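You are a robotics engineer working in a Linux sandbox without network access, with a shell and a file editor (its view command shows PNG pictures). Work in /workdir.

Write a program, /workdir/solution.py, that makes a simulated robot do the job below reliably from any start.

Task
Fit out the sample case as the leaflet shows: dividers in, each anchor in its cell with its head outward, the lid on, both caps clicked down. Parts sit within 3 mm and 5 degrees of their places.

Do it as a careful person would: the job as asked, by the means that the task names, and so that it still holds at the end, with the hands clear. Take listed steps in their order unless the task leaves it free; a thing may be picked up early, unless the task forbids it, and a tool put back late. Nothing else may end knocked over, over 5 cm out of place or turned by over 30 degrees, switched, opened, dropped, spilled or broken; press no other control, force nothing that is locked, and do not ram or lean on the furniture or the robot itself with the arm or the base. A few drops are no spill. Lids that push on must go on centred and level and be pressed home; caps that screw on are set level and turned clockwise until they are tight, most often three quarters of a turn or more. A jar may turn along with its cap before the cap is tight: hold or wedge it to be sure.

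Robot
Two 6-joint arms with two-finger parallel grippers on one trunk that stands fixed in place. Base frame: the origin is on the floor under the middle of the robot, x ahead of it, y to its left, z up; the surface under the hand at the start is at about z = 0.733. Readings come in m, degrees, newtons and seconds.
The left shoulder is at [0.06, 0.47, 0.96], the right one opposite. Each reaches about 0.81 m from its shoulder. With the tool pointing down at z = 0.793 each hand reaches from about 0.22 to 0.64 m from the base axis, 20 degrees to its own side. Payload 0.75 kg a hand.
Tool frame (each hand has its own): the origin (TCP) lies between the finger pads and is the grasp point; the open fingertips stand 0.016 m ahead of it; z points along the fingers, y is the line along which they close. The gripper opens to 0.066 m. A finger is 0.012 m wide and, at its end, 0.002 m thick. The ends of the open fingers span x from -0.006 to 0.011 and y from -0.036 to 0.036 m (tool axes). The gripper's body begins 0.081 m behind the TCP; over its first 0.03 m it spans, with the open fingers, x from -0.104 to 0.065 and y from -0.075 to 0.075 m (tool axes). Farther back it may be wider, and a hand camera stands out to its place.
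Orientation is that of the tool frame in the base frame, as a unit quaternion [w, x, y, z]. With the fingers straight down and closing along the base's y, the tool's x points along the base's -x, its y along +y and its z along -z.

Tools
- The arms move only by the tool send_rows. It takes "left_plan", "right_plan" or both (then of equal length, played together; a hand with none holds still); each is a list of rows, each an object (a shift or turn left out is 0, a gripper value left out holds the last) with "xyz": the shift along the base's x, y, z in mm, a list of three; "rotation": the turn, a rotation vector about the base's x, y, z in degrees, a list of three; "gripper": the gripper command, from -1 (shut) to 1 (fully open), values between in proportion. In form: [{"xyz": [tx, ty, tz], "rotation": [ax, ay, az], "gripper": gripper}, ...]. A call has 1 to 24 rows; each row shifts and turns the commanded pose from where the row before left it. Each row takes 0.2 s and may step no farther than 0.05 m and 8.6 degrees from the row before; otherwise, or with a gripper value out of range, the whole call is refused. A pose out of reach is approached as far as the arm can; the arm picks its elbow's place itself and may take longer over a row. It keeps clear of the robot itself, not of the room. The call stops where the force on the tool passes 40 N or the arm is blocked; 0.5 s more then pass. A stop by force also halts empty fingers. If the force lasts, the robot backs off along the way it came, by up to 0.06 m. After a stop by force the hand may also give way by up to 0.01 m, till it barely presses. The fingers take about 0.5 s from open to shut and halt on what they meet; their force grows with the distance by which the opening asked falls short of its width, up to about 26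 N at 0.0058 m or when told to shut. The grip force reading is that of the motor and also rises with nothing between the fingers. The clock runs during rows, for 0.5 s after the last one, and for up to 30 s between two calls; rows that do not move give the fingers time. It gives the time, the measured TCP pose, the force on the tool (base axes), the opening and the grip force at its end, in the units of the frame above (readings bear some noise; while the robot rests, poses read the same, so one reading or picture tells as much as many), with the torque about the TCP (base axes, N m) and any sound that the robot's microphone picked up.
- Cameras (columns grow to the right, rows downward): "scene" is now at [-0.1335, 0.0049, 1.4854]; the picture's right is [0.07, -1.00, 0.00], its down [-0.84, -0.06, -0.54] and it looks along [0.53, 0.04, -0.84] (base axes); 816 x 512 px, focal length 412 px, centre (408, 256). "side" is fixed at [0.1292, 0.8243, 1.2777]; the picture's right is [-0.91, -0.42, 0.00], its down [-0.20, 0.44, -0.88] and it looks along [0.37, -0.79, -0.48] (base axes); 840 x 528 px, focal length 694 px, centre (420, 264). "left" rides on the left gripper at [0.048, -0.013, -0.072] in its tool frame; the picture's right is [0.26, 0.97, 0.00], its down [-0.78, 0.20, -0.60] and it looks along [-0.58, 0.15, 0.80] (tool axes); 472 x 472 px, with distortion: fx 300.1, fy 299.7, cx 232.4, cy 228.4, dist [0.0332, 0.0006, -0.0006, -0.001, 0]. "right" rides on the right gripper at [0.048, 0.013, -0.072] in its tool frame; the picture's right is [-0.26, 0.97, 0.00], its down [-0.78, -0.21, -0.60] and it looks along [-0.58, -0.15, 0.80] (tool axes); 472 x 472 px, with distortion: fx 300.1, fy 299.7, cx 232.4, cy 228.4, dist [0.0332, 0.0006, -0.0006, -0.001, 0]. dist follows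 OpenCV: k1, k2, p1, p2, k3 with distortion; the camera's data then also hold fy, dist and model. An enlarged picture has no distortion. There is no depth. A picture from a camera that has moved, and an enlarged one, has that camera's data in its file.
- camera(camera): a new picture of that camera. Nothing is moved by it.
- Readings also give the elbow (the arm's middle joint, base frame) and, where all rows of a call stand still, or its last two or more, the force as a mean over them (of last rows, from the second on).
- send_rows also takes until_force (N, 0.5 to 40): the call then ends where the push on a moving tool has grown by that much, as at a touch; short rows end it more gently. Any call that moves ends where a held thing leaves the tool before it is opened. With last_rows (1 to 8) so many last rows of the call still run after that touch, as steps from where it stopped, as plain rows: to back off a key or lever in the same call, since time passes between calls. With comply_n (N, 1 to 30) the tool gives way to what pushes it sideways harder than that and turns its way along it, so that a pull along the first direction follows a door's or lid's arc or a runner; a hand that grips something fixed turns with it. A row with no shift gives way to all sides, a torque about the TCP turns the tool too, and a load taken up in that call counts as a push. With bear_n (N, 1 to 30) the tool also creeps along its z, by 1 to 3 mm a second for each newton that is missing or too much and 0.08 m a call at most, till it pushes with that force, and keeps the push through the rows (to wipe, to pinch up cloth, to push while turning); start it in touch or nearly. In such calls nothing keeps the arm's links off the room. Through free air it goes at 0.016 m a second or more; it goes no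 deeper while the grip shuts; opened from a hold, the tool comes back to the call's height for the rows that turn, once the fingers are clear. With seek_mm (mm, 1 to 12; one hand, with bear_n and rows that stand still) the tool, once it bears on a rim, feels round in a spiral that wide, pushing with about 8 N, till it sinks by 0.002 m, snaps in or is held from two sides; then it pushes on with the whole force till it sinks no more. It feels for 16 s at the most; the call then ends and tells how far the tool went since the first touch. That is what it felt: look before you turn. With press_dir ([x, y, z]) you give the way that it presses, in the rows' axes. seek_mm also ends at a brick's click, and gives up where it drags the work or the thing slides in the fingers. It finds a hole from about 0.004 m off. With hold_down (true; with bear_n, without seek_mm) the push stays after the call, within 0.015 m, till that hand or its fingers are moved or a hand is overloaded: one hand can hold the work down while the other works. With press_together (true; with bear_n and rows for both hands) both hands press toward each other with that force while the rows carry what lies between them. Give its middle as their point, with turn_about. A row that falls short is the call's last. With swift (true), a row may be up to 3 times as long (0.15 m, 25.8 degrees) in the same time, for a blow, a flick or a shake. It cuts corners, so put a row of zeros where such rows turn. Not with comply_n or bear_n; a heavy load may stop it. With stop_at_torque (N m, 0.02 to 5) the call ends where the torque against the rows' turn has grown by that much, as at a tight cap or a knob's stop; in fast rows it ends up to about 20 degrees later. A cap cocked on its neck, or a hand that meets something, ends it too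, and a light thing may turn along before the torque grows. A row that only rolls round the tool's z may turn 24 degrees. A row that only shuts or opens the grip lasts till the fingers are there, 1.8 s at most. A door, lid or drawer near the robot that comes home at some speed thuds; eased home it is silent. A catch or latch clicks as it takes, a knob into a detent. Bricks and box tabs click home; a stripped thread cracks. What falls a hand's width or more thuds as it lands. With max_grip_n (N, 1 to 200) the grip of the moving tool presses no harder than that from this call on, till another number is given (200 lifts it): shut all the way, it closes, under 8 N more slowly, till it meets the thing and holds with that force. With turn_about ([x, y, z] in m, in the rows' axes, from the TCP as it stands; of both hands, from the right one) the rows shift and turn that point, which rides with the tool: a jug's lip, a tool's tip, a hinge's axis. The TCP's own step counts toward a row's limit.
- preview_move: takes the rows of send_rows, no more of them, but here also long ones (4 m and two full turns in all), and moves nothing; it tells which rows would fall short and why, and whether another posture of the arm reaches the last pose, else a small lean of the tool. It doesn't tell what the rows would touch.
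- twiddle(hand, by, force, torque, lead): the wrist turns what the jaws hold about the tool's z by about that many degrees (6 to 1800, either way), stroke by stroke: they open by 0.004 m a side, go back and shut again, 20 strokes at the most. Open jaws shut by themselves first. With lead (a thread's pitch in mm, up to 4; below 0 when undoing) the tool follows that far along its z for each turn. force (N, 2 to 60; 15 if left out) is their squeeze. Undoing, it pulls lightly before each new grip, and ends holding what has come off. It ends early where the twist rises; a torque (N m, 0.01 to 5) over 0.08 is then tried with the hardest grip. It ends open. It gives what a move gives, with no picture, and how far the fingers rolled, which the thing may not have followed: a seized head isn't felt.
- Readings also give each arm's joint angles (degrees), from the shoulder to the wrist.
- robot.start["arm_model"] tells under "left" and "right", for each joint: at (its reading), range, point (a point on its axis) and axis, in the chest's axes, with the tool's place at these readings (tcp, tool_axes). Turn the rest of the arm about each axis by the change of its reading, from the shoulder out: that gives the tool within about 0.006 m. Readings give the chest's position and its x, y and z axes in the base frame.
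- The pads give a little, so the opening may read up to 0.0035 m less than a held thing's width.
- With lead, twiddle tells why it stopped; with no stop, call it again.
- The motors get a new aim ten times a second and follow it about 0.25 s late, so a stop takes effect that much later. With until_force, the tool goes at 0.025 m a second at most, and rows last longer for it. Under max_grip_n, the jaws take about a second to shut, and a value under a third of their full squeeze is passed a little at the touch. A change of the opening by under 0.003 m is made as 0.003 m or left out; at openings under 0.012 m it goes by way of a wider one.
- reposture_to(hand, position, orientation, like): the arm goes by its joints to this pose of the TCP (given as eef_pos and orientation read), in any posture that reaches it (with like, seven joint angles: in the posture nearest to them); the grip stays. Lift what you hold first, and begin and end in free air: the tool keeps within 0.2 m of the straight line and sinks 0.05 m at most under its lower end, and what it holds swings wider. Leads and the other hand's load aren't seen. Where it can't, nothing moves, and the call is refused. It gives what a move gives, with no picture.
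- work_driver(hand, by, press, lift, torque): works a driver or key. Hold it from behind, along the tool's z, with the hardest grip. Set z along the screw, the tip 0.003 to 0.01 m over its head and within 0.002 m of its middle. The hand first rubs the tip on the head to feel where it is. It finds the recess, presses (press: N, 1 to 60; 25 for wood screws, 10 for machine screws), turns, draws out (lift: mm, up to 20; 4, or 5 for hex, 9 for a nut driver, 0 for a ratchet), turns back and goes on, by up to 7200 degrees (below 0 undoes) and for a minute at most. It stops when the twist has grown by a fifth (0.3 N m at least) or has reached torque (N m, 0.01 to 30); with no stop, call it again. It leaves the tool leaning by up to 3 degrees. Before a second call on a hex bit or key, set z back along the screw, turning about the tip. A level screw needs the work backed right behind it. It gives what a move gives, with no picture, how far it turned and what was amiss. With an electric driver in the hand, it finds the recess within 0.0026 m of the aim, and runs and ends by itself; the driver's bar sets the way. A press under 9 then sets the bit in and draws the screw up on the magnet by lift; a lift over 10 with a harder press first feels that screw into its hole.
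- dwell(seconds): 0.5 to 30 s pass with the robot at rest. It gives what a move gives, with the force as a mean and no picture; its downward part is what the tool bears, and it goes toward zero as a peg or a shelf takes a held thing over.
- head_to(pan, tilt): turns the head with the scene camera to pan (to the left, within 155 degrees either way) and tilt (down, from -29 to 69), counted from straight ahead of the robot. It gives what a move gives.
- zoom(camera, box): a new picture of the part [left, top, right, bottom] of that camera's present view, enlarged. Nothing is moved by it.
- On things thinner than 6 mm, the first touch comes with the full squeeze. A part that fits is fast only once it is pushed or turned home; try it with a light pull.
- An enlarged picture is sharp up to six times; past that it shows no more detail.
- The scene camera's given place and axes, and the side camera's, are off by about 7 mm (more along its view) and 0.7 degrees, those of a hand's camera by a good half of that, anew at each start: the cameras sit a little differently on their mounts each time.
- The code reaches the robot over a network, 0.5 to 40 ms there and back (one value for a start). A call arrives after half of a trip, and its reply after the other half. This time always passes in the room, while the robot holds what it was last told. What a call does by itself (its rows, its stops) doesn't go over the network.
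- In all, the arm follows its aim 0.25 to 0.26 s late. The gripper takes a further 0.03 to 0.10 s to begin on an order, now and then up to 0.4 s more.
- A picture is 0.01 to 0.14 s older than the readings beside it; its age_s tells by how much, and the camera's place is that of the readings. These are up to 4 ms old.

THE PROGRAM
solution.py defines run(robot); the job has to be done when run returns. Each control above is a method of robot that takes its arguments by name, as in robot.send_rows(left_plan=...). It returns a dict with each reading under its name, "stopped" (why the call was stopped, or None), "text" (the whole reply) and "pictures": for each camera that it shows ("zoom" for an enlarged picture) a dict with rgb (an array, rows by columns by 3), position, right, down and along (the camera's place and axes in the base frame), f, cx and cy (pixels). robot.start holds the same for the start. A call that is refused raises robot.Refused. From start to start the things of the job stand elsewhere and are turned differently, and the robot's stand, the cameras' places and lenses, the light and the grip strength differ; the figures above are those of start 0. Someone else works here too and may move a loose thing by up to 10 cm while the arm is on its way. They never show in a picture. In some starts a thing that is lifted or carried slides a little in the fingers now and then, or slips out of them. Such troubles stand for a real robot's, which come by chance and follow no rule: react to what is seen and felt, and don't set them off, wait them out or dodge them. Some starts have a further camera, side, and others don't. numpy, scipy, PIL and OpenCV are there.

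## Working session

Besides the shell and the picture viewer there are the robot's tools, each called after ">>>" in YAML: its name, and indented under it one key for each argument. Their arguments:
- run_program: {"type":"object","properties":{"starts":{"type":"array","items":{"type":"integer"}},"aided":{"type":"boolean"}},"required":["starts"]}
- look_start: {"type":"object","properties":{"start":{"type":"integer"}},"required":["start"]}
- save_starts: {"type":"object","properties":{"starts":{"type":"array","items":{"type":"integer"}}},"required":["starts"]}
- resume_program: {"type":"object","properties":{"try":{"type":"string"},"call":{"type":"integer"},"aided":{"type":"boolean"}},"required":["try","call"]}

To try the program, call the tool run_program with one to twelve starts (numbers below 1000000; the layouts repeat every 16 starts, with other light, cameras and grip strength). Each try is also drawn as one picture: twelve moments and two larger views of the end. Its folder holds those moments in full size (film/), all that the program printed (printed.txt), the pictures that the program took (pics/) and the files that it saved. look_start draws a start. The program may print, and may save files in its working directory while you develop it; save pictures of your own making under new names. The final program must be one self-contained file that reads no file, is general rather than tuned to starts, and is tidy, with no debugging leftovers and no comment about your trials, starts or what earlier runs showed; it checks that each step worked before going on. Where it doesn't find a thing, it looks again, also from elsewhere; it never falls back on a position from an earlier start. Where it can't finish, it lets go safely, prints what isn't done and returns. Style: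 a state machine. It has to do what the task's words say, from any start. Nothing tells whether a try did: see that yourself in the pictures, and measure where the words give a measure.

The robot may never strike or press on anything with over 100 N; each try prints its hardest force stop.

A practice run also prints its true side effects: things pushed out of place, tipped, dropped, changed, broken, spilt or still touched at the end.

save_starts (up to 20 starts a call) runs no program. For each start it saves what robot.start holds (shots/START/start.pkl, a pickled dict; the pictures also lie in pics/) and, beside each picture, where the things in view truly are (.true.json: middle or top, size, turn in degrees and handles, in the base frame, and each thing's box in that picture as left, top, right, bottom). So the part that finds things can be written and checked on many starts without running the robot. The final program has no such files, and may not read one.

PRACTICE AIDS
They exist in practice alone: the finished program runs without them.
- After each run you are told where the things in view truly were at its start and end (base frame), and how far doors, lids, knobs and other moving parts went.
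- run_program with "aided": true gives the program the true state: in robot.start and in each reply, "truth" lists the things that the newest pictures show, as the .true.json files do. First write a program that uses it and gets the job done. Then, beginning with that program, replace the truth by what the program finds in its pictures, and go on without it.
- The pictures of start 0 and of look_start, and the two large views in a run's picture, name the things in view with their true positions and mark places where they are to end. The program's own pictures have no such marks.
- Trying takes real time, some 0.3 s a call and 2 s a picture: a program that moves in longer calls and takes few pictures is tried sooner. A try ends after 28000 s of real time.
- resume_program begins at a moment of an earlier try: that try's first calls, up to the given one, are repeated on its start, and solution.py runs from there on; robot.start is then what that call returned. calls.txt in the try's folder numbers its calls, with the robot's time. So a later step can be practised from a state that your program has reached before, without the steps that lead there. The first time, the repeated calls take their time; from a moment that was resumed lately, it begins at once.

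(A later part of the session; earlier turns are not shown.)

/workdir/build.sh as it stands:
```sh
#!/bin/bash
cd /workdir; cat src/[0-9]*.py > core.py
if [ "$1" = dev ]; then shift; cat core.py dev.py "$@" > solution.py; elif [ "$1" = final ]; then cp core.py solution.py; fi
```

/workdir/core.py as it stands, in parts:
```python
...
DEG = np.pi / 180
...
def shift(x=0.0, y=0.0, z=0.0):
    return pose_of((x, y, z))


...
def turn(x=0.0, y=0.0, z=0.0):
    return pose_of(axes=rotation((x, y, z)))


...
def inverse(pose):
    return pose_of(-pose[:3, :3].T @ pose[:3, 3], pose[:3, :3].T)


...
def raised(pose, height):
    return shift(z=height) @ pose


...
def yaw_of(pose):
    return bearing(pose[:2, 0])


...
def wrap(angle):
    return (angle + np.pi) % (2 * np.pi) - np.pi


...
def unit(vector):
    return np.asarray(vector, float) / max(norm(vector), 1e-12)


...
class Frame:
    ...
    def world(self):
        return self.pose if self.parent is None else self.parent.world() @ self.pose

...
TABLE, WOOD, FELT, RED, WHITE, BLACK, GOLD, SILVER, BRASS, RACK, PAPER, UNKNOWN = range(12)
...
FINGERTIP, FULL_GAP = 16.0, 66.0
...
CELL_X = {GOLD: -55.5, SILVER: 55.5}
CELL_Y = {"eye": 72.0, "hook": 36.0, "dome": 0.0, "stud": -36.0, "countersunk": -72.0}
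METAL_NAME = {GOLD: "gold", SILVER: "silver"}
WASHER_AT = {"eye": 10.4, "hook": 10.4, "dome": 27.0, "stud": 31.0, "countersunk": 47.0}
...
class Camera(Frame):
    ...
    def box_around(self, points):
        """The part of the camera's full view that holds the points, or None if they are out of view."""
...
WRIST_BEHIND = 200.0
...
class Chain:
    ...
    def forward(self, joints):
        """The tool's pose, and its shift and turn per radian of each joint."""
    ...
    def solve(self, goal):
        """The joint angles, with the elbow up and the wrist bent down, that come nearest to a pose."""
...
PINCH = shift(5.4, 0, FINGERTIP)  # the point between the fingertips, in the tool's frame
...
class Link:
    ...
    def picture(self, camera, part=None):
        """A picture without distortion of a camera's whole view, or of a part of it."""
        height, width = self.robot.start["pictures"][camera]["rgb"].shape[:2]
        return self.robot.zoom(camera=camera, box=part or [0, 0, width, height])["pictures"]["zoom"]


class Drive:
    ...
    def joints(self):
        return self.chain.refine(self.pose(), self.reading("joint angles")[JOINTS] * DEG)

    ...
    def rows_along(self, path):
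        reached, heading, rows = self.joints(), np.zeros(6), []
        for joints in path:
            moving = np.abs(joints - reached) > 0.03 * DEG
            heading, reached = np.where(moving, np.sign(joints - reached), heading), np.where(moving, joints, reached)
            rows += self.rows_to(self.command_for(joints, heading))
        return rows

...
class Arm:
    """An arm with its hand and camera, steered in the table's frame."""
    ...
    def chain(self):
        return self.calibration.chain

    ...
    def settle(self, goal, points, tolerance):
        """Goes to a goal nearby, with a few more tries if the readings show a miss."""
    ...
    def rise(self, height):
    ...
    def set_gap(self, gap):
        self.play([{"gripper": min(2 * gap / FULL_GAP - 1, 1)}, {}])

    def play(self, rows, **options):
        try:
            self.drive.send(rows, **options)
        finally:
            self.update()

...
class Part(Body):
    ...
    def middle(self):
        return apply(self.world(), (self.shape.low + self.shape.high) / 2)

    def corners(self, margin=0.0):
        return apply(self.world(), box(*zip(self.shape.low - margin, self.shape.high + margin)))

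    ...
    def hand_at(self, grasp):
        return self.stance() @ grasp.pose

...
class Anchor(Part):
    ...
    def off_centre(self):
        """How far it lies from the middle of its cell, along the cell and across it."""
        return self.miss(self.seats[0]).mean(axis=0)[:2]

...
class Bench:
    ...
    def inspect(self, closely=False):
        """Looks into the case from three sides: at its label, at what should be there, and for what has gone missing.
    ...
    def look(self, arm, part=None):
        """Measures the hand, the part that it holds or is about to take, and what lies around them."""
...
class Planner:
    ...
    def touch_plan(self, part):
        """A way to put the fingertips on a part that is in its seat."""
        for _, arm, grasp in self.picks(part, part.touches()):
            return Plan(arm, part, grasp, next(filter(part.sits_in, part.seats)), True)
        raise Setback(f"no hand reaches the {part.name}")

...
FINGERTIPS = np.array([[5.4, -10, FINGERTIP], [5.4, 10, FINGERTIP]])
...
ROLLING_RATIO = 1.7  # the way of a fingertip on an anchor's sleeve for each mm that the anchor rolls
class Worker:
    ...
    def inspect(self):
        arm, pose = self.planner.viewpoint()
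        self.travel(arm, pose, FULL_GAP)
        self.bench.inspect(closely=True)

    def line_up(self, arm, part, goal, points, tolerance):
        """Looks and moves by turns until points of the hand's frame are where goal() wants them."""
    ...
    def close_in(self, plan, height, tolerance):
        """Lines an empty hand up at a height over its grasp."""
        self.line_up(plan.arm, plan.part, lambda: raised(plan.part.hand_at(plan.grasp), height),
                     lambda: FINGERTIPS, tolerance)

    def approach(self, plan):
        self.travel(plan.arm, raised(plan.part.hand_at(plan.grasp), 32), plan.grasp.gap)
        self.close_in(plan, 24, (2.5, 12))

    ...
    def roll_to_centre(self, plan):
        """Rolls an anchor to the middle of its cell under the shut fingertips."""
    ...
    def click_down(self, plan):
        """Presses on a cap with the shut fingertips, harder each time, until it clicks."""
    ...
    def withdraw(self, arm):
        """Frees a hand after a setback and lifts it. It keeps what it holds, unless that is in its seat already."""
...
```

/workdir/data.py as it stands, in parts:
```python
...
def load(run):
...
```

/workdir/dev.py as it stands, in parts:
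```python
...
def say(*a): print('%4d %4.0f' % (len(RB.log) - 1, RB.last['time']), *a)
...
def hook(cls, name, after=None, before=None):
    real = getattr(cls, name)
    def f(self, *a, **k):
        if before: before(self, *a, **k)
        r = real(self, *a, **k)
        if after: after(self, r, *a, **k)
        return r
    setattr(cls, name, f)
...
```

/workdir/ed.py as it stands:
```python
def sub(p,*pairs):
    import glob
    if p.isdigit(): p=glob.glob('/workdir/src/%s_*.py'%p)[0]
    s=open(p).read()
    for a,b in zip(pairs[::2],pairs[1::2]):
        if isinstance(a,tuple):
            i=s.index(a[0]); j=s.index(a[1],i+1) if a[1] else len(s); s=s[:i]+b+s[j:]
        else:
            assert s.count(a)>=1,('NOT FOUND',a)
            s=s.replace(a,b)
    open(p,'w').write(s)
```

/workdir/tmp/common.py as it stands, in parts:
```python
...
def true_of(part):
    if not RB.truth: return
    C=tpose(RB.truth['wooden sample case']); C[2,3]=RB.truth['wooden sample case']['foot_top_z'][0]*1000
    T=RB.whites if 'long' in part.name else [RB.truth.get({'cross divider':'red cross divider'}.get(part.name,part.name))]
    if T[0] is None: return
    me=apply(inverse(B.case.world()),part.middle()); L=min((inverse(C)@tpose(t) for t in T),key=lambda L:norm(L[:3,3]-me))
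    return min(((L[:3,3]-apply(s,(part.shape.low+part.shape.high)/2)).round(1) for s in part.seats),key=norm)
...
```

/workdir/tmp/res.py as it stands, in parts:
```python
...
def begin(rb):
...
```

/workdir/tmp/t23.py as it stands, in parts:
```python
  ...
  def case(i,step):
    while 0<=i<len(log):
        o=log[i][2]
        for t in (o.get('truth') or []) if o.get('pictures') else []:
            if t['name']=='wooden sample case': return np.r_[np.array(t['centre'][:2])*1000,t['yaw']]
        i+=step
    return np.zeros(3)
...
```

```bash
cd /workdir && cp -r src tmp/src_034 && cat > tmp/e1.py <<'E'
from ed import sub
sub('60','''    def hold(self, plan):
''','''    def dip(self, joints, depth):
        """The joint angles after the shoulder alone has lowered the hand by that much."""
        return joints - np.eye(6)[1] * depth / self.chain.forward(joints)[1][2, 1]

    def stroke(self, depth, way):
        """Dips the fingertips, sweeps them along a short level way, and lifts them again.

        The shoulder alone dips and the wrist alone sweeps, so the other joints' friction does not spoil the way.
        """
        start = self.drive.joints()
        pose, rates = self.chain.forward(start)
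        sweep = np.r_[0, 0, 0, np.linalg.solve(rates[3:, 3:], np.cross(pose[:3, 2], way) / (WRIST_BEHIND + FINGERTIP))]
        down = self.dip(start, depth)
        path = [*np.linspace(start, down, 6), down, *np.linspace(down, down + sweep, 7), *[down + sweep] * 2,
                *np.linspace(down + sweep, start + sweep, 5)]
        self.play(self.drive.rows_along(path) + [{}, {}])

    def hold(self, plan):
''')
sub('88',('    def roll_to_centre(','    def click_down('),'''    def roll_to_centre(self, plan):
        """Rolls an anchor with the fingertips onto the flat on which it lies nearest to the middle of its cell."""
        arm, anchor = plan.arm, plan.part
        self.approach(plan)
        way = self.bench.case.world()[:3, 1] * anchor.way_back()

        def poised():
            touching = shift(*-way * (ROLLING_RATIO - 1) / 2) @ anchor.hand_at(plan.grasp)
            return arm.chain.forward(arm.dip(arm.chain.solve(touching), -6))[0]

        self.line_up(arm, anchor, poised, lambda: FINGERTIPS, (1.2, 1.5))
        arm.stroke(10, way * ROLLING_RATIO)
        arm.rise(20)
        self.bench.look(arm, anchor)

''')
sub('70','''    def stance(self):
        return self.world() @ turn(x=-roll''','''    def way_back(self):
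        """How far it has to roll across its cell, by whole flats, to lie nearest to the middle."""
        pitch = self.FLAT * self.lies[0][2, 3]
        return -pitch * np.fix(self.off_centre()[1] / pitch * 1.25 + 0.2 * np.sign(self.off_centre()[1]))

    def stance(self):
        return self.world() @ turn(x=-roll''',
'''    def __init__(self, metal, head):''','''    FLAT = 15 * DEG  # the roll from one flat of the washer's rim, on which it can rest, to the next

    def __init__(self, metal, head):''')
E
./py tmp/e1.py; cat > tmp/x1.py <<'E'
def main(rb):
    begin(rb); B.inspect(closely=True)
    real=Anchor.way_back
    def wb(a):
        w=real(a)
        return w if w else a.FLAT*a.lies[0][2,3]*np.random.choice([-1,1])
    Anchor.way_back=wb
    hook(Arm,'stroke',before=lambda s,d,w:say('X stroke',(w@B.case.world()[:3,1]/ROLLING_RATIO).round(1)))
    for k in (2,2,2,2,2,0,0,0,1,1,1,1,3,3,4,4,7,7,7,7,7,8,8,8,6,6,6,6,5,5,9,9):
        try: W.roll_to_centre(P.touch_plan(B.anchors[k]))
        except Setback as e: say('X',e); [W.withdraw(a) for a in B.arms]
    W.inspect()
E
./build.sh dev tmp/common.py tmp/res.py tmp/x1.py
```

```text
(no output)
```

>>> resume_program:
  try: "034_start128"
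  call: 915
  aided: true

```text
start 128: the program ran to its end; ended at 2309 s after 713 calls; force stops 0; side effects: none; picture: runs/036_start128/film.png
truly, at the start (base frame, m): wooden sample case middle [0.49, -0.068, 0.749], turned -92.0 degrees; red cross divider middle [0.301, -0.331, 0.747], turned -108.0 degrees; white long divider middle [0.326, -0.339, 0.747], turned -108.0 degrees; white long divider middle [0.35, -0.347, 0.747], turned -108.0 degrees; white long divider middle [0.375, -0.355, 0.747], turned -108.0 degrees; white long divider middle [0.4, -0.363, 0.747], turned -108.0 degrees; gold countersunk anchor middle [0.51, 0.314, 0.733], turned 81.0 degrees; gold stud anchor middle [0.335, 0.171, 0.734], turned 117.0 degrees; gold dome anchor middle [0.705, 0.206, 0.734], turned -52.0 degrees; gold hook anchor middle [0.431, 0.142, 0.735], turned 107.0 degrees; gold eye anchor middle [0.298, 0.288, 0.735], turned 82.0 degrees; silver countersunk anchor middle [0.401, 0.326, 0.733], turned -91.0 degrees; silver stud anchor middle [0.6, 0.149, 0.734], turned 95.0 degrees; silver dome anchor middle [0.299, 0.05, 0.734], turned -111.0 degrees; silver hook anchor middle [0.503, 0.166, 0.735], turned -87.0 degrees; silver eye anchor middle [0.45, 0.301, 0.735], turned 87.0 degrees
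truly, at the end (base frame, m): wooden sample case middle [0.359, 0.042, 0.749], turned -92.0 degrees; red cross divider middle [0.359, 0.042, 0.744], turned -2.0 degrees; white long divider middle [0.305, 0.044, 0.744], turned -92.0 degrees; white long divider middle [0.341, 0.043, 0.744], turned -92.0 degrees; white long divider middle [0.377, 0.041, 0.744], turned -92.0 degrees; white long divider middle [0.413, 0.04, 0.744], turned -92.0 degrees; gold countersunk anchor middle [0.285, 0.1, 0.74], turned 5.0 degrees; gold stud anchor middle [0.325, 0.098, 0.74], turned 87.0 degrees; gold dome anchor middle [0.357, 0.097, 0.74], turned 5.0 degrees; gold hook anchor middle [0.397, 0.095, 0.741], turned -2.0 degrees; gold eye anchor middle [0.437, 0.095, 0.741], turned 166.0 degrees; silver countersunk anchor middle [0.282, -0.01, 0.74], turned -11.0 degrees; silver stud anchor middle [0.317, -0.013, 0.74], turned -5.0 degrees; silver dome anchor middle [0.357, -0.013, 0.74], turned -93.0 degrees; silver hook anchor middle [0.393, -0.016, 0.741], turned 178.0 degrees; silver eye anchor middle [0.428, -0.017, 0.741], turned -92.0 degrees
```

```bash
cd /workdir; grep -h " X \|ROLLED\|INSPECT\|TRUE\|CRASH\|Error" runs/036*/printed.txt | cut -c1-200 | awk '/X stroke/{w=$5;next}{print w, $0}'
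```

```text
    7 1211 INSPECT x [-0.5  0.7 -0.1  0.1 -0.4  0.1  0.4 -0.5  0.5 -0.3] y [ 3.1 -0.5  2.1  0.1  0.4  0.3  0.6 -2.8 -2.2  0.1] not seated ['lid', 'first cap', 'second cap']
    7 1211    TRUE x [-0.6  0.8  0.4  0.7 -0.   1.5  0.8 -0.4  0.9  0.1] y [ 3.1 -0.9  2.1  0.1  0.   0.  -0.  -3.1 -2.1 -0.1]
-2.7   31 1247 ROLLED gold dome anchor left 3.5 [-0.1  2.1] [ 0.4  2.1 -0.2] -> [-0.1  3.7] [ 0.4  3.1 -0.2]
-2.7   49 1271 ROLLED gold dome anchor left 3.5 [-0.1  3.7] [ 0.4  3.1 -0.2] -> [0.  3.5] [ 0.4  3.1 -0.2]
-2.7   67 1295 ROLLED gold dome anchor left 3.5 [0.  3.5] [ 0.4  3.1 -0.2] -> [0.1 3.6] [ 0.4  3.1 -0.2]
-2.7   86 1320 ROLLED gold dome anchor left 3.5 [0.1 3.6] [ 0.4  3.1 -0.2] -> [0.1 3.6] [ 0.4  3.1 -0.2]
-2.7  103 1343 ROLLED gold dome anchor left 3.5 [0.1 3.6] [ 0.4  3.1 -0.2] -> [0.1 0.7] [ 0.4  3.1 -0.2]
-2.9  128 1380 ROLLED gold eye anchor left 3.5 [-0.7  3.1] [-0.6  3.1 -0.1] -> [-0.7  3.8] [-0.6  4.1 -0.1]
-2.9  152 1410 ROLLED gold eye anchor left 3.5 [-0.7  3.8] [-0.6  4.1 -0.1] -> [-0.8 -0.3] [-0.5 -0.9 -0.1]
2.9  172 1436 ROLLED gold eye anchor left 3.5 [-0.8 -0.3] [-0.5 -0.9 -0.1] -> [-0.9  3.8] [-0.6  4.1 -0.1]
2.9  191 1461 ROLLED gold hook anchor left 3.5 [0.5 0. ] [0.7 0.1 0.7] -> [0.4 0.4] [ 0.7  0.1 -0.3]
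-2.9  211 1487 ROLLED gold hook anchor left 3.5 [0.4 0.4] [ 0.7  0.1 -0.3] -> [ 0.5 -3.7] [ 0.9 -3.9  0.7]
2.9  233 1515 ROLLED gold hook anchor left 3.5 [ 0.5 -3.7] [ 0.9 -3.9  0.7] -> [0.3 0.6] [ 0.7  0.1 -0.3]
-2.9  257 1545 ROLLED gold hook anchor left 3.5 [0.3 0.6] [ 0.7  0.1 -0.3] -> [0.2 2.1] [0.7 2.1 0.7]
-2.6  282 1582 ROLLED gold stud anchor left 3.5 [-0.2 -0. ] [ 0.7  0.1 -0.1] -> [ 0.3 -3.8] [ 0.9 -3.9 -0.1]
5.3  299 1604 ROLLED gold stud anchor left 3.5 [ 0.3 -3.8] [ 0.9 -3.9 -0.1] -> [ 0.3 -0.1] [ 0.7  0.1 -0.1]
2.5  316 1626 ROLLED gold countersunk anchor left 3.5 [-0.2  0.3] [-0.   0.   0.4] -> [-0.3  2.2] [-0.1  2.   0.4]
-2.5  335 1655 ROLLED gold countersunk anchor left 3.5 [-0.3  2.2] [-0.1  2.   0.4] -> [-0.3 -3.5] [ 0.1 -3.   0.4]
2.7  355 1682 ROLLED silver dome anchor left 3.5 [-0.5 -2.7] [-0.4 -3.1 -0.2] -> [-0.4  0. ] [-0.5 -0.1 -0.2]
-2.7  375 1724 ROLLED silver dome anchor right 3.5 [-0.4  0. ] [-0.5 -0.1 -0.2] -> [-0.7  3. ] [-0.6  2.9 -0.2]
-2.7  404 1776 ROLLED silver dome anchor left 3.5 [-0.7  3. ] [-0.6  2.9 -0.2] -> [-0.4  0. ] [-0.5 -0.1 -0.2]
2.7  427 1822 ROLLED silver dome anchor right 3.5 [-0.4  0. ] [-0.5 -0.1 -0.2] -> [-0.8 -3.6] [-0.3 -4.1 -0.2]
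2.7  454 1868 ROLLED silver dome anchor left 3.5 [-0.8 -3.6] [-0.3 -4.1 -0.2] -> [-0.4  0.1] [-0.5 -0.1 -0.2]
2.6  475 1906 ROLLED silver stud anchor right 3.5 [ 0.4 -2.1] [ 0.9 -2.1 -0.1] -> [0.1 3.1] [ 0.7  2.9 -0.1]
-2.6  497 1950 ROLLED silver stud anchor left 3.5 [0.1 3.1] [ 0.7  2.9 -0.1] -> [ 0.3 -0.1] [ 0.8 -0.1 -0.1]
-2.6  527 2003 ROLLED silver stud anchor right 3.5 [ 0.3 -0.1] [ 0.8 -0.1 -0.1] -> [ 0.1 -4.1] [ 0.9 -4.1 -0.1]
-2.9  550 2032 ROLLED silver hook anchor right 3.5 [ 0.6 -0. ] [ 0.8 -0.   0.7] -> [ 0.2 -3.6] [ 0.9 -4.   0.7]
2.9  570 2071 ROLLED silver hook anchor left 3.5 [ 0.2 -3.6] [ 0.9 -4.   0.7] -> [0.7 0. ] [ 0.8 -0.  -0.3]
2.9  595 2110 ROLLED silver hook anchor left 3.5 [0.7 0. ] [ 0.8 -0.  -0.3] -> [0.6 4.2] [1.6 4.  0.7]
-5.8  616 2145 ROLLED silver hook anchor left 3.5 [0.6 4.2] [1.6 4.  0.7] -> [ 0.6 -0. ] [ 1.8  0.  -0.3]
-2.9  643 2187 ROLLED silver eye anchor left 3.5 [0.1 0.3] [ 1.5  0.  -0.1] -> [-0.2 -3.8] [ 0.6 -4.  -0.1]
2.9  661 2213 ROLLED silver eye anchor left 3.5 [-0.2 -3.8] [ 0.6 -4.  -0.1] -> [-0.2 -0.5] [ 1.5 -1.  -0.1]
2.5  680 2239 ROLLED silver countersunk anchor left 3.5 [-0.4  0.3] [ 0.1 -0.1  0.4] -> [-0.6  1.8] [-1.   1.9  0.4]
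-2.5  705 2287 ROLLED silver countersunk anchor right 3.5 [-0.6  1.8] [-1.   1.9  0.4] -> [-0.6 -3.3] [-0.8 -3.1  0.4]
-2.5  713 2307 INSPECT x [-0.4  0.8  0.3  0.2 -0.3  0.2  0.5 -0.4  0.2 -0.4] y [ 4.3  0.9 -3.3 -0.2 -3.6 -0.6  0.1  0.2 -4.3 -3.3] not seated ['lid', 'first cap', 'second cap']
-2.5  713 2307    TRUE x [-0.6  0.7  0.6  0.7  0.1  1.5  1.8 -0.5  0.9 -0.8] y [ 4.1  0.1 -3.9  0.1 -4.  -1.   0.  -0.1 -4.1 -3.1]
```

```bash
cd /workdir && cat > tmp/t42.py <<'E'
# rest states (y, roll) of anchors in cells
import pickle,sys,glob,re,numpy as np
from core import *
def tpose(t): return shift(*np.array(t['centre']) * 1000) @ turn(z=t['yaw'] * DEG)
R={h:[] for h in CELL_Y}
for d in sorted(sum([glob.glob(f'runs/{r}*') for r in sys.argv[1:]],[])):
    try: log=pickle.load(open(d+'/log.pkl','rb'))
    except Exception: continue
    for m in CELL_X:
      for h in CELL_Y:
        nm=f'{METAL_NAME[m]} {h} anchor'; slope=5/(WASHER_AT[h]+49)
        seq=[];C=None
        for i,(n,k,o) in enumerate(log):
            T={x['name']:x for x in o.get('truth') or []}
            if 'wooden sample case' in T: C=tpose(T['wooden sample case'])
            if nm in T and C is not None:
                L=inverse(C)@tpose(T[nm])
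                if abs(L[0,3]-CELL_X[m])<8 and abs(L[1,3]-CELL_Y[h])<10 and L[2,3]<-6:
                    dev=wrap(yaw_of(L)-np.pi*(CELL_X[m]<0)); roll=np.arctan2(np.sin(dev)*slope,np.cos(dev))/DEG
                    seq.append((round(L[1,3]-CELL_Y[h]),round(roll)))
        R[h]+=list({k for k,g in itertools.groupby(seq) if len(list(g))>=9})
for h in R: print(h,' '.join('%d/%d%s'%(r,y,'x%d'%n if n>1 else '') for (y,r),n in sorted(collections.Counter(R[h]).items(),key=lambda e:(e[0][1],e[0][0]))))
E
./py tmp/t42.py 025 034 035 036
```

```text
eye -26/-5 -23/-4 -23/-3 -22/-4 -22/-3 -20/-4 -20/3 -19/3x2 -17/-3 -17/3x2 -17/4 -16/3x2 -15/3x2 -13/3 -12/2 -11/2 -10/2 -9/-3 -9/-2 -9/2 -8/-2x2 -8/-1 -7/-2 -7/-1 -7/0 -7/1 -6/-2x2 -6/-1 -6/1 -5/-2x2 -5/-1 -5/0x3 -5/1x2 -5/2 -4/-1x2 -4/1 -3/-1x2 -3/0x3 -2/-1x2 -2/0x5 -2/1 -1/-2 -1/-1x4 -1/0x3 0/-2 0/-1x17 0/0x23 0/1x5 1/-2 1/-1x4 1/0x8 2/-2 2/-1x2 2/0x5 2/1 3/-2 3/-1x5 3/0x3 4/-1x4 4/0 4/1 5/0x2 6/0x2 6/1 7/0x2 8/1 9/-2 9/0 10/-2 11/-3 11/-2 12/2 12/3 13/-3 13/3 14/-3x2 14/3 14/4 15/-4 15/-3x2 15/3x4 15/4 17/-4 17/3x3 17/4x3 19/-5 19/3x2 19/4x2 20/4x2 22/3 22/4x2 23/4x2 26/4 28/4 28/5
hook -122/-4 -113/-5 -113/-4x2 -113/-3 -113/-2 -113/4 -113/6 -102/-5 -102/-4 -102/-3x2 -102/-2 -102/-1x2 -102/0x3 -102/1x3 -102/2x2 -102/5 -102/6 -90/-5x2 -90/-4x3 -90/-3x2 -90/-2x2 -90/-1x10 -90/0x16 -90/1x4 -90/2x3 -90/4x3 -78/-4x3 -78/-3x7 -78/-2x4 -78/-1x3 -78/0 -78/2x5 -78/3x7 -78/4 -67/-4x3 -67/-3x2 -67/3x4 -67/4 -58/-5
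dome -43/-3x4 -43/-2 -37/-4x2 -37/-3 -37/-1 -37/2 -32/-2 -32/-1 -32/0x4 -32/1 -32/2 -28/-4 -28/-3x2 -28/-2 -28/-1x2 -28/0x5 -28/1x3 -28/2 -25/1 -25/2 -23/-3 -23/-2 -23/1 -20/-2 -20/1 -20/2 -19/1 -19/2 -16/2 -16/3 -15/-4 -15/-1 -15/3 -14/-2 -14/2 -13/-3 -13/4 -12/-3 -11/-4 -11/-3x2 -10/-3 -8/3 -8/5 -7/2 -7/5 -6/1x2 -6/5 -5/1x2 -5/2 -5/4 -4/-1 -4/2x3 -3/-1 -3/0 -3/1x2 -3/3 -2/-2 -2/-1 -2/0x5 -2/1x5 -2/3 -1/-2 -1/-1x3 -1/0x4 -1/1x3 -1/2 -1/3 0/-1x4 0/0x23 0/1x5 0/2x3 0/3x3 0/4x3 1/-1 1/0x3 2/-1 2/0x2 2/1 2/4 3/-1 3/1 3/2 3/4 4/-1x2 4/0 4/1 4/3x2 5/0 5/3 6/0 6/1 12/-3 13/0 15/-3x3 17/-4 20/-4 25/-4x2 25/-3x2 28/-3 28/-1
stud -36/-4 -31/-5 -27/-3 -27/-2 -24/-4 -24/-3 -22/-4 -20/-4 -18/-4 -18/-1 -16/-2 -16/-1 -15/-1 -14/-3 -14/-2 -13/-3 -13/-2 -12/-2 -9/-2 -8/-2x2 -8/-1 -5/-1 -5/0 -4/-1 -3/-1 -3/0 -2/0 -2/1 -1/-1x3 -1/0x3 -1/1x2 0/-1x6 0/0x15 0/1x7 0/2x4 0/3 0/4 1/0x10 2/0x3 2/2 3/1 4/-1 4/1 4/2 5/1 5/2 8/0 8/2x2 8/3x2 9/3 12/3 13/2 14/0x2 14/3 16/-1 20/2 20/4 22/2 22/3x2 24/1 27/-3x3 27/-2 27/-1x2 27/0 27/1x2 31/-2 31/-1x2 31/0x5 31/1x2 31/2 36/-4x2 36/-3x2 36/-2x2 36/-1 42/-4x2 42/-3 42/-2x3 50/-4 119/-1 119/1
countersunk -23/-4 -20/-4 -20/-3 -18/-3 -9/2 -9/3 -4/1 -3/0x2 -3/2 -2/-3 -2/0x3 -2/1x3 -1/0x4 -1/1x3 0/-1x2 0/0x23 0/1x24 0/2 1/0x8 1/1 2/0x3 2/1x4 2/2 3/-2 3/-1 3/0x2 3/1x2 3/2 4/-1 4/1 4/2 5/1x2 10/2x4 18/-3 20/-3 26/3 45/-3 45/-2 45/-1 45/0 56/-3 56/0 56/1 71/2
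```

```bash
cd /workdir && cat > tmp/xs.py <<'E'
def sample(a,n,dt,tag):
    out=[]
    for i in range(n):
        B.link.picture('scene',B.camera.box_around(a.corners(20))); t=RB.truth[a.name]
        L=inverse(tpose(RB.truth['wooden sample case']))@tpose(t); dev=wrap(yaw_of(L)-np.pi*(a.metal==GOLD))
        out.append('%.0f/%.1f'%(true_of(a)[1],np.arctan2(np.sin(dev)*abs(a.lies[0][2,0]),np.cos(dev))/DEG))
        if len(out)>2 and len(set(out[-3:]))==1: out=out[:-2]; break
        _time.sleep(dt)
    say('X',tag,' '.join(out))
def tip(arm,a): return (inverse(B.case.world())@arm.hand.pose@PINCH)[:3,3]-a.seats[0][:3,3]
real_wb=Anchor.way_back
Anchor.way_back=lambda a: real_wb(a) or a.FLAT*a.lies[0][2,3]*np.random.choice([-1,1])
E
cat > tmp/x1.py <<'E'
def stroke(self, depth, way):
        start = self.drive.joints(); a=J.part
        pose, rates = self.chain.forward(start)
        sweep = np.r_[0, 0, 0, np.linalg.solve(rates[3:, 3:], np.cross(pose[:3, 2], way) / (WRIST_BEHIND + FINGERTIP))]
        down = self.dip(start, depth)
        path = [*np.linspace(start, down, 6), down, *np.linspace(down, down + sweep, 7), *[down + sweep] * 2,
                *np.linspace(down + sweep, start + sweep, 5)]
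        rows=self.drive.rows_along(path)
        sample(a,1,0,'start %s way %.1f'%(tip(self,a).round(1),way@B.case.world()[:3,1]))
        for tag,r in (('dip',rows[:7]),('half',rows[7:11]),('sweep',rows[11:16]),('lift',rows[16:])):
            self.play(r); sample(a,25,.15,'  %s %s q %s'%(tag,tip(self,a).round(1),((self.drive.joints()-start)/DEG).round(1)))
Arm.stroke=stroke
def main(rb):
    begin(rb); B.inspect(closely=True)
    for k in (2,2,2,2,2,0,0,4,4):
        J.part=B.anchors[k]
        W.roll_to_centre(P.touch_plan(B.anchors[k]))
E
./build.sh dev tmp/common.py tmp/res.py tmp/xs.py tmp/x1.py
```

```text
(no output)
```

>>> resume_program:
  try: "034_start128"
  call: 915
  aided: true

```text
start 128: the program ran to its end; ended at 1499 s after 341 calls; force stops 0; side effects: none; picture: runs/037_start128/film.png
truly, at the start (base frame, m): wooden sample case middle [0.49, -0.068, 0.749], turned -92.0 degrees; red cross divider middle [0.301, -0.331, 0.747], turned -108.0 degrees; white long divider middle [0.326, -0.339, 0.747], turned -108.0 degrees; white long divider middle [0.35, -0.347, 0.747], turned -108.0 degrees; white long divider middle [0.375, -0.355, 0.747], turned -108.0 degrees; white long divider middle [0.4, -0.363, 0.747], turned -108.0 degrees; gold countersunk anchor middle [0.51, 0.314, 0.733], turned 81.0 degrees; gold stud anchor middle [0.335, 0.171, 0.734], turned 117.0 degrees; gold dome anchor middle [0.705, 0.206, 0.734], turned -52.0 degrees; gold hook anchor middle [0.431, 0.142, 0.735], turned 107.0 degrees; gold eye anchor middle [0.298, 0.288, 0.735], turned 82.0 degrees; silver countersunk anchor middle [0.401, 0.326, 0.733], turned -91.0 degrees; silver stud anchor middle [0.6, 0.149, 0.734],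 turned 95.0 degrees; silver dome anchor middle [0.299, 0.05, 0.734], turned -111.0 degrees; silver hook anchor middle [0.503, 0.166, 0.735], turned -87.0 degrees; silver eye anchor middle [0.45, 0.301, 0.735], turned 87.0 degrees
truly, at the end (base frame, m): wooden sample case middle [0.359, 0.042, 0.749], turned -92.0 degrees; red cross divider middle [0.359, 0.042, 0.744], turned -2.0 degrees; white long divider middle [0.305, 0.044, 0.744], turned -92.0 degrees; white long divider middle [0.341, 0.043, 0.744], turned -92.0 degrees; white long divider middle [0.376, 0.041, 0.744], turned -92.0 degrees; white long divider middle [0.412, 0.04, 0.744], turned -92.0 degrees; gold countersunk anchor middle [0.289, 0.1, 0.739], turned 88.0 degrees; gold stud anchor middle [0.325, 0.098, 0.74], turned 104.0 degrees; gold dome anchor middle [0.363, 0.097, 0.74], turned 80.0 degrees; gold hook anchor middle [0.397, 0.095, 0.741], turned -2.0 degrees; gold eye anchor middle [0.433, 0.095, 0.741], turned 89.0 degrees; silver countersunk anchor middle [0.285, -0.011, 0.74], turned -92.0 degrees; silver stud anchor middle [0.319, -0.013, 0.74], turned -6.0 degrees; silver dome anchor middle [0.354, -0.013, 0.74], turned -16.0 degrees; silver hook anchor middle [0.393, -0.015, 0.741], turned 178.0 degrees; silver eye anchor middle [0.429, -0.017, 0.741], turned -124.0 degrees
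```

```bash
cd /workdir; grep -h " X \|ROLLED\|CRASH\|Error" runs/037*/printed.txt | cut -c11-330
```

```text
X start [ 1.9  4.2 12.1] way -4.6 2/-3.5
X   dip [1.3 3.1 6.7] q [ 0.   0.7 -0.2  0.  -0.1 -0. ] 3/2.3
X   half [1.1 1.7 6.7] q [-0.   0.7 -0.2  0.5  0.2 -0.5] 2/-0.9 2/-0.8 2/-0.8 2/-0.7 2/-0.7 2/-0.6
X   sweep [ 1.1 -0.2  6.9] q [-0.   0.7 -0.2  0.9  0.6 -0.5] 1/-7.3
X   lift [ 3.6  1.  12.6] q [-0.   0.1 -0.4  1.1  0.7 -0.7] 2/-0.1
ROLLED gold dome anchor left 3.5 [-0.1  2.1] [ 0.4  2.1 -0.2] -> [-0.2  2.3] [ 0.4  2.1 -0.2]
X start [ 2.4  5.  13.6] way -4.6 2/-0.1
X   dip [0.5 3.5 6.9] q [ 0.   0.9 -0.2 -0.1  0.1 -0. ] 2/-0.1
X   half [0.4 0.7 7. ] q [ 0.   0.8 -0.1  0.7  0.5 -0.3] 0/-8.8 0/-9.2
X   sweep [ 0.3 -1.1  7.1] q [-0.   0.9 -0.2  1.1  0.9 -0.9] -1/-14.8
X   lift [ 3.  -0.2 13.5] q [ 0.   0.1 -0.2  1.3  1.  -1. ] -3/-25.0 -3/-25.0 1/-6.5 2/-0.5
ROLLED gold dome anchor left 3.5 [-0.2  2.3] [ 0.4  2.1 -0.2] -> [-0.2  2.2] [ 0.4  2.1 -0.2]
X start [ 2.8  5.2 13.2] way -4.6 2/-0.5
X   dip [0.9 3.6 6.6] q [-0.1  0.8  0.   0.2 -0.1 -0.1] 2/-0.2
X   half [1.  0.8 6.5] q [ 0.1  1.  -0.4  0.6  0.8 -0.2] 0/-10.8
X   sweep [ 1.  -0.4  6.6] q [ 0.1  0.9 -0.3  0.7  0.9 -0.5] -1/-12.9
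X   lift [ 2.4 -0.4 11.5] q [ 0.   0.3 -0.2  1.2  1.  -0.7] 2/0.1 2/0.4
ROLLED gold dome anchor left 3.5 [-0.2  2.2] [ 0.4  2.1 -0.2] -> [-0.2  2.3] [ 0.4  2.1 -0.2]
X start [ 2.5  4.4 12.9] way -4.6 2/0.4
X   dip [1.2 3.2 6.6] q [ 0.   0.8 -0.1 -0.1 -0.1 -0. ] 2/-0.5
X   half [1.1 0.2 6.6] q [ 0.1  0.8 -0.1  0.5  0.4 -0.3] 0/-10.8
X   sweep [ 1.  -1.6  6.7] q [ 0.   0.9 -0.2  1.1  0.9 -0.6] -1/-17.2
X   lift [ 3.7  0.5 13.7] q [ 0.  -0.  -0.1  1.1  0.6 -0.6] -4/-28.1
ROLLED gold dome anchor left 3.5 [-0.2  2.3] [ 0.4  2.1 -0.2] -> [-0.1 -3.6] [ 0.6 -3.9 -0.2]
X start [ 2.3 -3.3 12.9] way 4.6 -4/-28.1
X   dip [ 0.8 -4.4  7. ] q [ 0.   0.7 -0.1 -0.1 -0.1 -0. ] -4/-28.1
X   half [ 0.7 -2.6  6.7] q [ 0.   0.8 -0.1 -0.5 -0.4  0.7] -3/-25.0
X   sweep [ 0.6 -1.6  6.7] q [ 0.   0.7  0.  -0.8 -0.7  0.7] -2/-22.5
X   lift [ 2.9  1.7 13.5] q [-0.   0.  -0.2 -1.1 -0.7  0.8] 2/0.1
ROLLED gold dome anchor left 3.5 [-0.1 -3.6] [ 0.6 -3.9 -0.2] -> [0.  2.4] [ 0.4  2.1 -0.2]
X start [11.8  5.5 11.6] way -5.0 3/14.5
X   dip [11.3  4.7  5.8] q [-0.   0.7 -0.1  0.1 -0.2 -0.1] 3/14.5
X   half [11.8  3.4  5.8] q [-0.   0.6 -0.1  0.5 -0.1 -0.5] 2/10.7
X   sweep [11.5 -1.3  5.3] q [ 0.2  0.8 -0.2  0.9  0.9 -0.4] -1/-3.9
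X   lift [13.5  0.  11.2] q [ 0.2  0.   0.   1.   0.6 -0.5] 0/3.7 4/18.6
ROLLED gold eye anchor left 3.5 [-0.7  3.1] [-0.6  3.1 -0.1] -> [-1.  4.] [-0.6  4.1 -0.1]
X start [12.1  5.7 11.8] way -5.0 4/18.6
X   dip [10.9  4.5  5.1] q [ 0.   0.8 -0.2 -0.  -0.  -0.1] 4/20.0
X   half [10.8  2.7  5.2] q [-0.   0.8 -0.2  0.4  0.3 -0.2] 3/14.5
X   sweep [11.   0.7  5.1] q [ 0.1  0.7  0.   0.6  0.4 -0.2] 1/9.3
X   lift [13.1  1.6 12.2] q [ 0.  -0.1  0.   1.   0.6 -0.7] 0/0.1
ROLLED gold eye anchor left 3.5 [-1.  4.] [-0.6  4.1 -0.1] -> [-0.9 -0.3] [-0.5  0.1 -0.1]
X start [ 2.   1.1 12.9] way 4.3 0/1.3
X   dip [ 0.1 -0.8  7. ] q [ 0.   0.7  0.1  0.1 -0.3  0.1] 0/0.0
X   half [0.3 0.6 6.7] q [-0.   0.9 -0.2 -0.2 -0.1  0. ] 1/3.5
X   sweep [0.3 2.8 6.9] q [ 0.1  0.8 -0.1 -1.  -0.4  0.5] 2/10.3
X   lift [ 2.7  5.3 14.4] q [ 0.  -0.3  0.2 -1.3 -0.9  1.1] -3/-18.2
ROLLED gold countersunk anchor left 3.5 [-0.3  0.5] [-0.   0.   0.4] -> [-0.3 -3.5] [ 0.1 -3.   0.4]
X start [ 2.3 -3.2 13.6] way 4.3 -3/-18.2
X   dip [-0.4 -4.8  7.3] q [-0.   0.9 -0.1 -0.   0.2  0. ] -3/-18.2
X   half [-0.5 -3.1  7.1] q [-0.   1.  -0.2 -0.5  0.   0.4] -3/-15.0
X   sweep [-0.5  0.2  7. ] q [-0.   0.9 -0.1 -1.5 -0.5  1.2] -1/-3.9 -1/-3.8
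X   lift [ 1.3  1.5 13.3] q [-0.   0.1 -0.2 -1.5 -0.3  1.1] 0/0.0
ROLLED gold countersunk anchor left 3.5 [-0.3 -3.5] [ 0.1 -3.   0.4] -> [-0.1  0.3] [-0.   0.  -0.6]
```

```bash
cd /workdir && sed -i 's/if len(out)>2 and len(set(out\[-3:\]))==1: out=out\[:-2\]; break/if len(out)>5 and len(set(out[-6:]))==1: out=out[:-5]; break/' tmp/xs.py && cat > tmp/x1.py <<'E'
def stroke(self, depth, way):
        start = self.drive.joints(); a=J.part
        pose, rates = self.chain.forward(start)
        sweep = np.r_[0, 0, 0, np.linalg.solve(rates[3:, 3:], np.cross(pose[:3, 2], way) / (WRIST_BEHIND + FINGERTIP))]
        down = self.dip(start, depth)
        path = [*np.linspace(start, down, 6), down, *np.linspace(down, down + sweep, 7), *[down + sweep] * 3, self.dip(start+sweep,J.up)]
        rows=self.drive.rows_along(path)
        sample(a,1,0,'start %s way %.1f'%(tip(self,a).round(1),way@B.case.world()[:3,1]))
        self.play(rows); t=_time.process_time(); sample(a,60,0.02,'  %s q %s'%(tip(self,a).round(1),((self.drive.joints()-start)/DEG).round(1)))
Arm.stroke=stroke
def main(rb):
    begin(rb); B.inspect(closely=True); J.up=0
    for k in (2,2,2,2,2,0,0,0,0,4,4,4,3,3,3):
        J.part=B.anchors[k]
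        W.roll_to_centre(P.touch_plan(B.anchors[k]))
E
./build.sh dev tmp/common.py tmp/res.py tmp/xs.py tmp/x1.py
```

```text
(no output)
```

>>> resume_program:
  try: "034_start128"
  call: 915
  aided: true

```text
start 128: the program ran to its end; ended at 1642 s after 489 calls; force stops 0; side effects: none; picture: runs/038_start128/film.png
truly, at the start (base frame, m): wooden sample case middle [0.49, -0.068, 0.749], turned -92.0 degrees; red cross divider middle [0.301, -0.331, 0.747], turned -108.0 degrees; white long divider middle [0.326, -0.339, 0.747], turned -108.0 degrees; white long divider middle [0.35, -0.347, 0.747], turned -108.0 degrees; white long divider middle [0.375, -0.355, 0.747], turned -108.0 degrees; white long divider middle [0.4, -0.363, 0.747], turned -108.0 degrees; gold countersunk anchor middle [0.51, 0.314, 0.733], turned 81.0 degrees; gold stud anchor middle [0.335, 0.171, 0.734], turned 117.0 degrees; gold dome anchor middle [0.705, 0.206, 0.734], turned -52.0 degrees; gold hook anchor middle [0.431, 0.142, 0.735], turned 107.0 degrees; gold eye anchor middle [0.298, 0.288, 0.735], turned 82.0 degrees; silver countersunk anchor middle [0.401, 0.326, 0.733], turned -91.0 degrees; silver stud anchor middle [0.6, 0.149, 0.734], turned 95.0 degrees; silver dome anchor middle [0.299, 0.05, 0.734], turned -111.0 degrees; silver hook anchor middle [0.503, 0.166, 0.735], turned -87.0 degrees; silver eye anchor middle [0.45, 0.301, 0.735], turned 87.0 degrees
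truly, at the end (base frame, m): wooden sample case middle [0.359, 0.042, 0.749], turned -92.0 degrees; red cross divider middle [0.359, 0.042, 0.744], turned -2.0 degrees; white long divider middle [0.305, 0.044, 0.744], turned -92.0 degrees; white long divider middle [0.341, 0.043, 0.744], turned -92.0 degrees; white long divider middle [0.377, 0.041, 0.744], turned -92.0 degrees; white long divider middle [0.413, 0.04, 0.744], turned -92.0 degrees; gold countersunk anchor middle [0.292, 0.1, 0.74], turned 168.0 degrees; gold stud anchor middle [0.321, 0.098, 0.74], turned 10.0 degrees; gold dome anchor middle [0.361, 0.097, 0.74], turned 17.0 degrees; gold hook anchor middle [0.397, 0.095, 0.741], turned -2.0 degrees; gold eye anchor middle [0.437, 0.095, 0.741], turned 166.0 degrees; silver countersunk anchor middle [0.285, -0.011, 0.74], turned -92.0 degrees; silver stud anchor middle [0.319, -0.013, 0.74], turned -6.0 degrees; silver dome anchor middle [0.353, -0.013, 0.74], turned -14.0 degrees; silver hook anchor middle [0.393, -0.015, 0.741], turned 178.0 degrees; silver eye anchor middle [0.429, -0.017, 0.741], turned -124.0 degrees
```

```bash
cd /workdir; grep -h " X \|ROLLED\|CRASH\|Error" runs/038*/printed.txt | cut -c1-530 | sed 's/ -\?[0-9]\// /g'
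```

```text
  25 1237 X start [ 2.7  4.8 14.2] way -4.6 -3.5
  86 1244 X   [ 2.5  0.6 14. ] q [-0.   0.1 -0.1  1.   0.9 -0.8] -9.7 -17.2 -22.5 -28.1 -28.1 -32.0 -28.1 -18.7 -12.1 -5.0 -0.3 3.3 5.0 -0.6 -10.8 -18.7 -25.0 -28.1 -28.1 -32.0 -25.0 -17.2 -9.7 -4.0 0.7 3.4 5.0 -0.3 -8.8 -17.2 -22.5 -28.1 -28.1 -32.0 -28.1 -22.5 -14.8 -8.4 -2.9 1.4 4.0 5.2 -1.3 -9.7 -18.7 -25.0 -28.1 -28.1 -32.0 -25.0 -18.7 -10.2 -4.5 -0.1 3.3 5.2 -0.1 -10.2 -18.7
  90 1250 ROLLED gold dome anchor left 3.5 [-0.1  2.1] [ 0.4  2.1 -0.2] -> [-0.   0.3] [ 0.6 -3.9 -0.2]
 110 1272 X start [ 3.1  6.1 13. ] way -4.6 5.0
 120 1280 X   [ 2.4  1.1 10.8] q [-0.1  0.4 -0.2  1.3  1.  -1.1] -6.0 -8.8 -10.2 -10.8
 124 1282 ROLLED gold dome anchor left 3.5 [-0.   0.3] [ 0.6 -3.9 -0.2] -> [-0.1  0.6] [ 0.5  0.1 -0.2]
 139 1299 X start [ 2.4  3.5 13.7] way -4.6 -10.8
 158 1306 X   [ 2.5 -1.  12.6] q [-0.   0.3 -0.4  1.2  1.1 -0.8] -18.7 -25.0 -28.1 -28.1 -32.0 -22.5 -17.2 -9.2 -3.6 1.0 3.8 5.0 5.4
 162 1309 ROLLED gold dome anchor left 3.5 [-0.1  0.6] [ 0.5  0.1 -0.2] -> [-0.1  3.6] [ 0.4  3.1 -0.2]
 177 1326 X start [ 2.6  6.6 13.2] way -4.6 5.4
 186 1333 X   [ 2.2  1.9 13.3] q [ 0.   0.1 -0.2  1.1  1.2 -0.8] 1.3 2.7 2.8
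 190 1335 ROLLED gold dome anchor left 3.5 [-0.1  3.6] [ 0.4  3.1 -0.2] -> [-0.1  3.1] [ 0.4  3.1 -0.2]
 206 1354 X start [ 2.4  5.7 13.5] way -4.6 2.8
 215 1361 X   [ 4.   2.6 14.6] q [-0.  -0.  -0.2  1.1  0.6 -0.7] -7.7 -9.7 -10.2
 219 1363 ROLLED gold dome anchor left 3.5 [-0.1  3.1] [ 0.4  3.1 -0.2] -> [-0.1  0.6] [ 0.5  0.1 -0.2]
 235 1387 X start [12.7  5.6 12.6] way -5.0 14.5
 248 1394 X   [14.5 -0.3 13.3] q [ 0.2  0.1 -0.3  1.   1.1 -0.2] -11.2 -12.3 -10.7 -2.9 5.5 13.7 18.6
 252 1396 ROLLED gold eye anchor left 3.5 [-0.7  3. ] [-0.6  3.1 -0.1] -> [-1.1  3.9] [-0.6  4.1 -0.1]
 268 1414 X start [12.7  6.6 12.9] way -5.0 18.6
 275 1421 X   [10.7  0.1 10.5] q [-0.   0.2  0.2  1.   1.1 -0.4] 0.1
 279 1423 ROLLED gold eye anchor left 3.5 [-1.1  3.9] [-0.6  4.1 -0.1] -> [-0.9 -0.3] [-0.5  0.1 -0.1]
 293 1438 X start [12.2  2.2 13. ] way -5.0 0.1
 303 1445 X   [12.2 -2.8 11.7] q [ 0.1  0.1  0.1  0.9  0.7 -0.2] 1.6 3.7 5.3 5.9
 307 1447 ROLLED gold eye anchor left 3.5 [-0.9 -0.3] [-0.5  0.1 -0.1] -> [-1.1  0.9] [-0.5  1.1 -0.1]
 325 1473 X start [12.4  3.6 12.3] way -5.0 5.9
 332 1480 X   [11.7 -2.7 10.5] q [ 0.   0.1  0.3  1.1  0.9 -0.6] 20.0
 336 1482 ROLLED gold eye anchor left 3.5 [-1.1  0.9] [-0.5  1.1 -0.1] -> [-0.7  4.3] [-0.6  4.1 -0.1]
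 351 1504 X start [ 2.1  0.4 13.3] way 4.3 1.3
 358 1511 X   [ 3.5  6.3 14. ] q [-0.   0.1 -0.3 -1.4 -0.7  1.1] 13.8
 362 1513 ROLLED gold countersunk anchor left 3.5 [-0.3  0.4] [-0.   0.   0.4] -> [-0.3  2.8] [-0.1  3.   0.4]
 377 1535 X start [ 2.6  5.2 13.3] way -4.3 13.8
 384 1542 X   [ 1.9  1.  14.5] q [-0.  -0.1 -0.1  1.2  1.1 -0.8] -4.8
 388 1544 ROLLED gold countersunk anchor left 3.5 [-0.3  2.8] [-0.1  3.   0.4] -> [-0.2 -0.5] [ 0.  -1.   0.4]
 403 1561 X start [ 1.9  0.4 12.9] way 4.3 -4.8
 410 1568 X   [ 3.2  5.6 15. ] q [-0.  -0.1 -0.3 -1.3 -0.3  1. ] 15.0
 414 1570 ROLLED gold countersunk anchor left 3.5 [-0.2 -0.5] [ 0.  -1.   0.4] -> [-0.2  3.4] [-0.1  3.   0.4]
 427 1584 X start [ 2.4  1.3 14.2] way 4.5 1.1
 434 1591 X   [ 2.8  7.3 14.1] q [-0.2  0.2 -0.4 -1.1 -0.5  0.7] 17.8
 438 1593 ROLLED gold stud anchor left 3.5 [0.1 0.3] [ 0.7  0.1 -0.1] -> [0.3 3.7] [ 0.6  4.1 -0.1]
 453 1610 X start [ 2.7  6.  12.8] way -4.5 17.8
 461 1617 X   [ 1.4  0.8 11.4] q [-0.1  0.1  0.1  1.3  0.8 -0.7] 16.4 17.8
 465 1619 ROLLED gold stud anchor left 3.5 [0.3 3.7] [ 0.6  4.1 -0.1] -> [0.3 3.7] [ 0.6  3.1 -0.1]
 478 1633 X start [ 2.8  7.1 13.2] way -4.5 17.8
 485 1640 X   [ 3.2  3.4 14.4] q [-0.1 -0.2  0.1  1.2  0.5 -1.1] -16.4
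 489 1642 ROLLED gold stud anchor left 3.5 [0.3 3.7] [ 0.6  3.1 -0.1] -> [ 0.5 -3.5] [ 0.9 -3.9 -0.1]
```

```bash
cd /workdir && cat >> tmp/xs.py <<'E'
def troll(a):
    B.link.picture('scene',B.camera.box_around(a.corners(20))); t=RB.truth[a.name]
    L=inverse(tpose(RB.truth['wooden sample case']))@tpose(t); dev=wrap(yaw_of(L)-np.pi*(a.metal==GOLD))
    return np.arctan2(np.sin(dev)*abs(a.lies[0][2,0]),np.cos(dev))*a.lies[0][2,3]*(1 if a.metal==GOLD else -1)
E
cat > tmp/x1.py <<'E'
def main(rb):
    begin(rb); B.inspect(closely=True); rng=np.random.default_rng(0)
    for k in (2,8,0):
        a=J.part=B.anchors[k]; plan=P.touch_plan(a); arm=plan.arm; W.approach(plan); W.close_in(plan,6,(1.2,1.5))
        y0=a.off_centre()[1]-troll(a); across=B.case.world()[:3,1]; centre=shift(*-across*a.off_centre()[1])@a.hand_at(plan.grasp)
        say('X',a.name,arm.side,'y at roll 0',y0.round(1))
        for gap in (0,3.5,8.5):
          arm.set_gap(gap)
          for n in (1,16):
            out=[]
            for trial in range(8):
                y=y0+troll(a); want=rng.uniform(-1,1); way=across*(want-y)
                if abs(want-y)<1: way=across*(-np.sign(y)*1.5)
                touching=shift(*(across*y-way*.35))@raised(centre,np.sqrt(49-gap**2/4)-7)
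                arm.settle(arm.chain.forward(arm.dip(arm.chain.solve(touching),-6))[0],FINGERTIPS,(1,1.2))
                start=arm.drive.joints(); pose,rates=arm.chain.forward(start)
                sweep=np.r_[0,0,0,np.linalg.solve(rates[3:,3:],np.cross(pose[:3,2],way*1.7+unit(way))/216)]; down=arm.dip(start,9.5)
                arm.play(arm.drive.rows_along([*np.linspace(start,down,5),down,*np.linspace(down,down+sweep,6)])+[{}])
                y1=y0+troll(a); q=arm.drive.joints()
                arm.play(arm.drive.rows_along([arm.dip(q,2),arm.dip(q,2),*np.linspace(arm.dip(q,2),arm.dip(q,-7),n+1)[1:]])+[{}]*3)
                y2=y0+troll(a); out.append('%.1f>%.1f>%.1f'%(y,y1,y2))
            say('X gap',gap,'rows',n,'  '.join(out))
        arm.rise(30)
E
./build.sh dev tmp/common.py tmp/res.py tmp/xs.py tmp/x1.py
```

```text
(no output)
```

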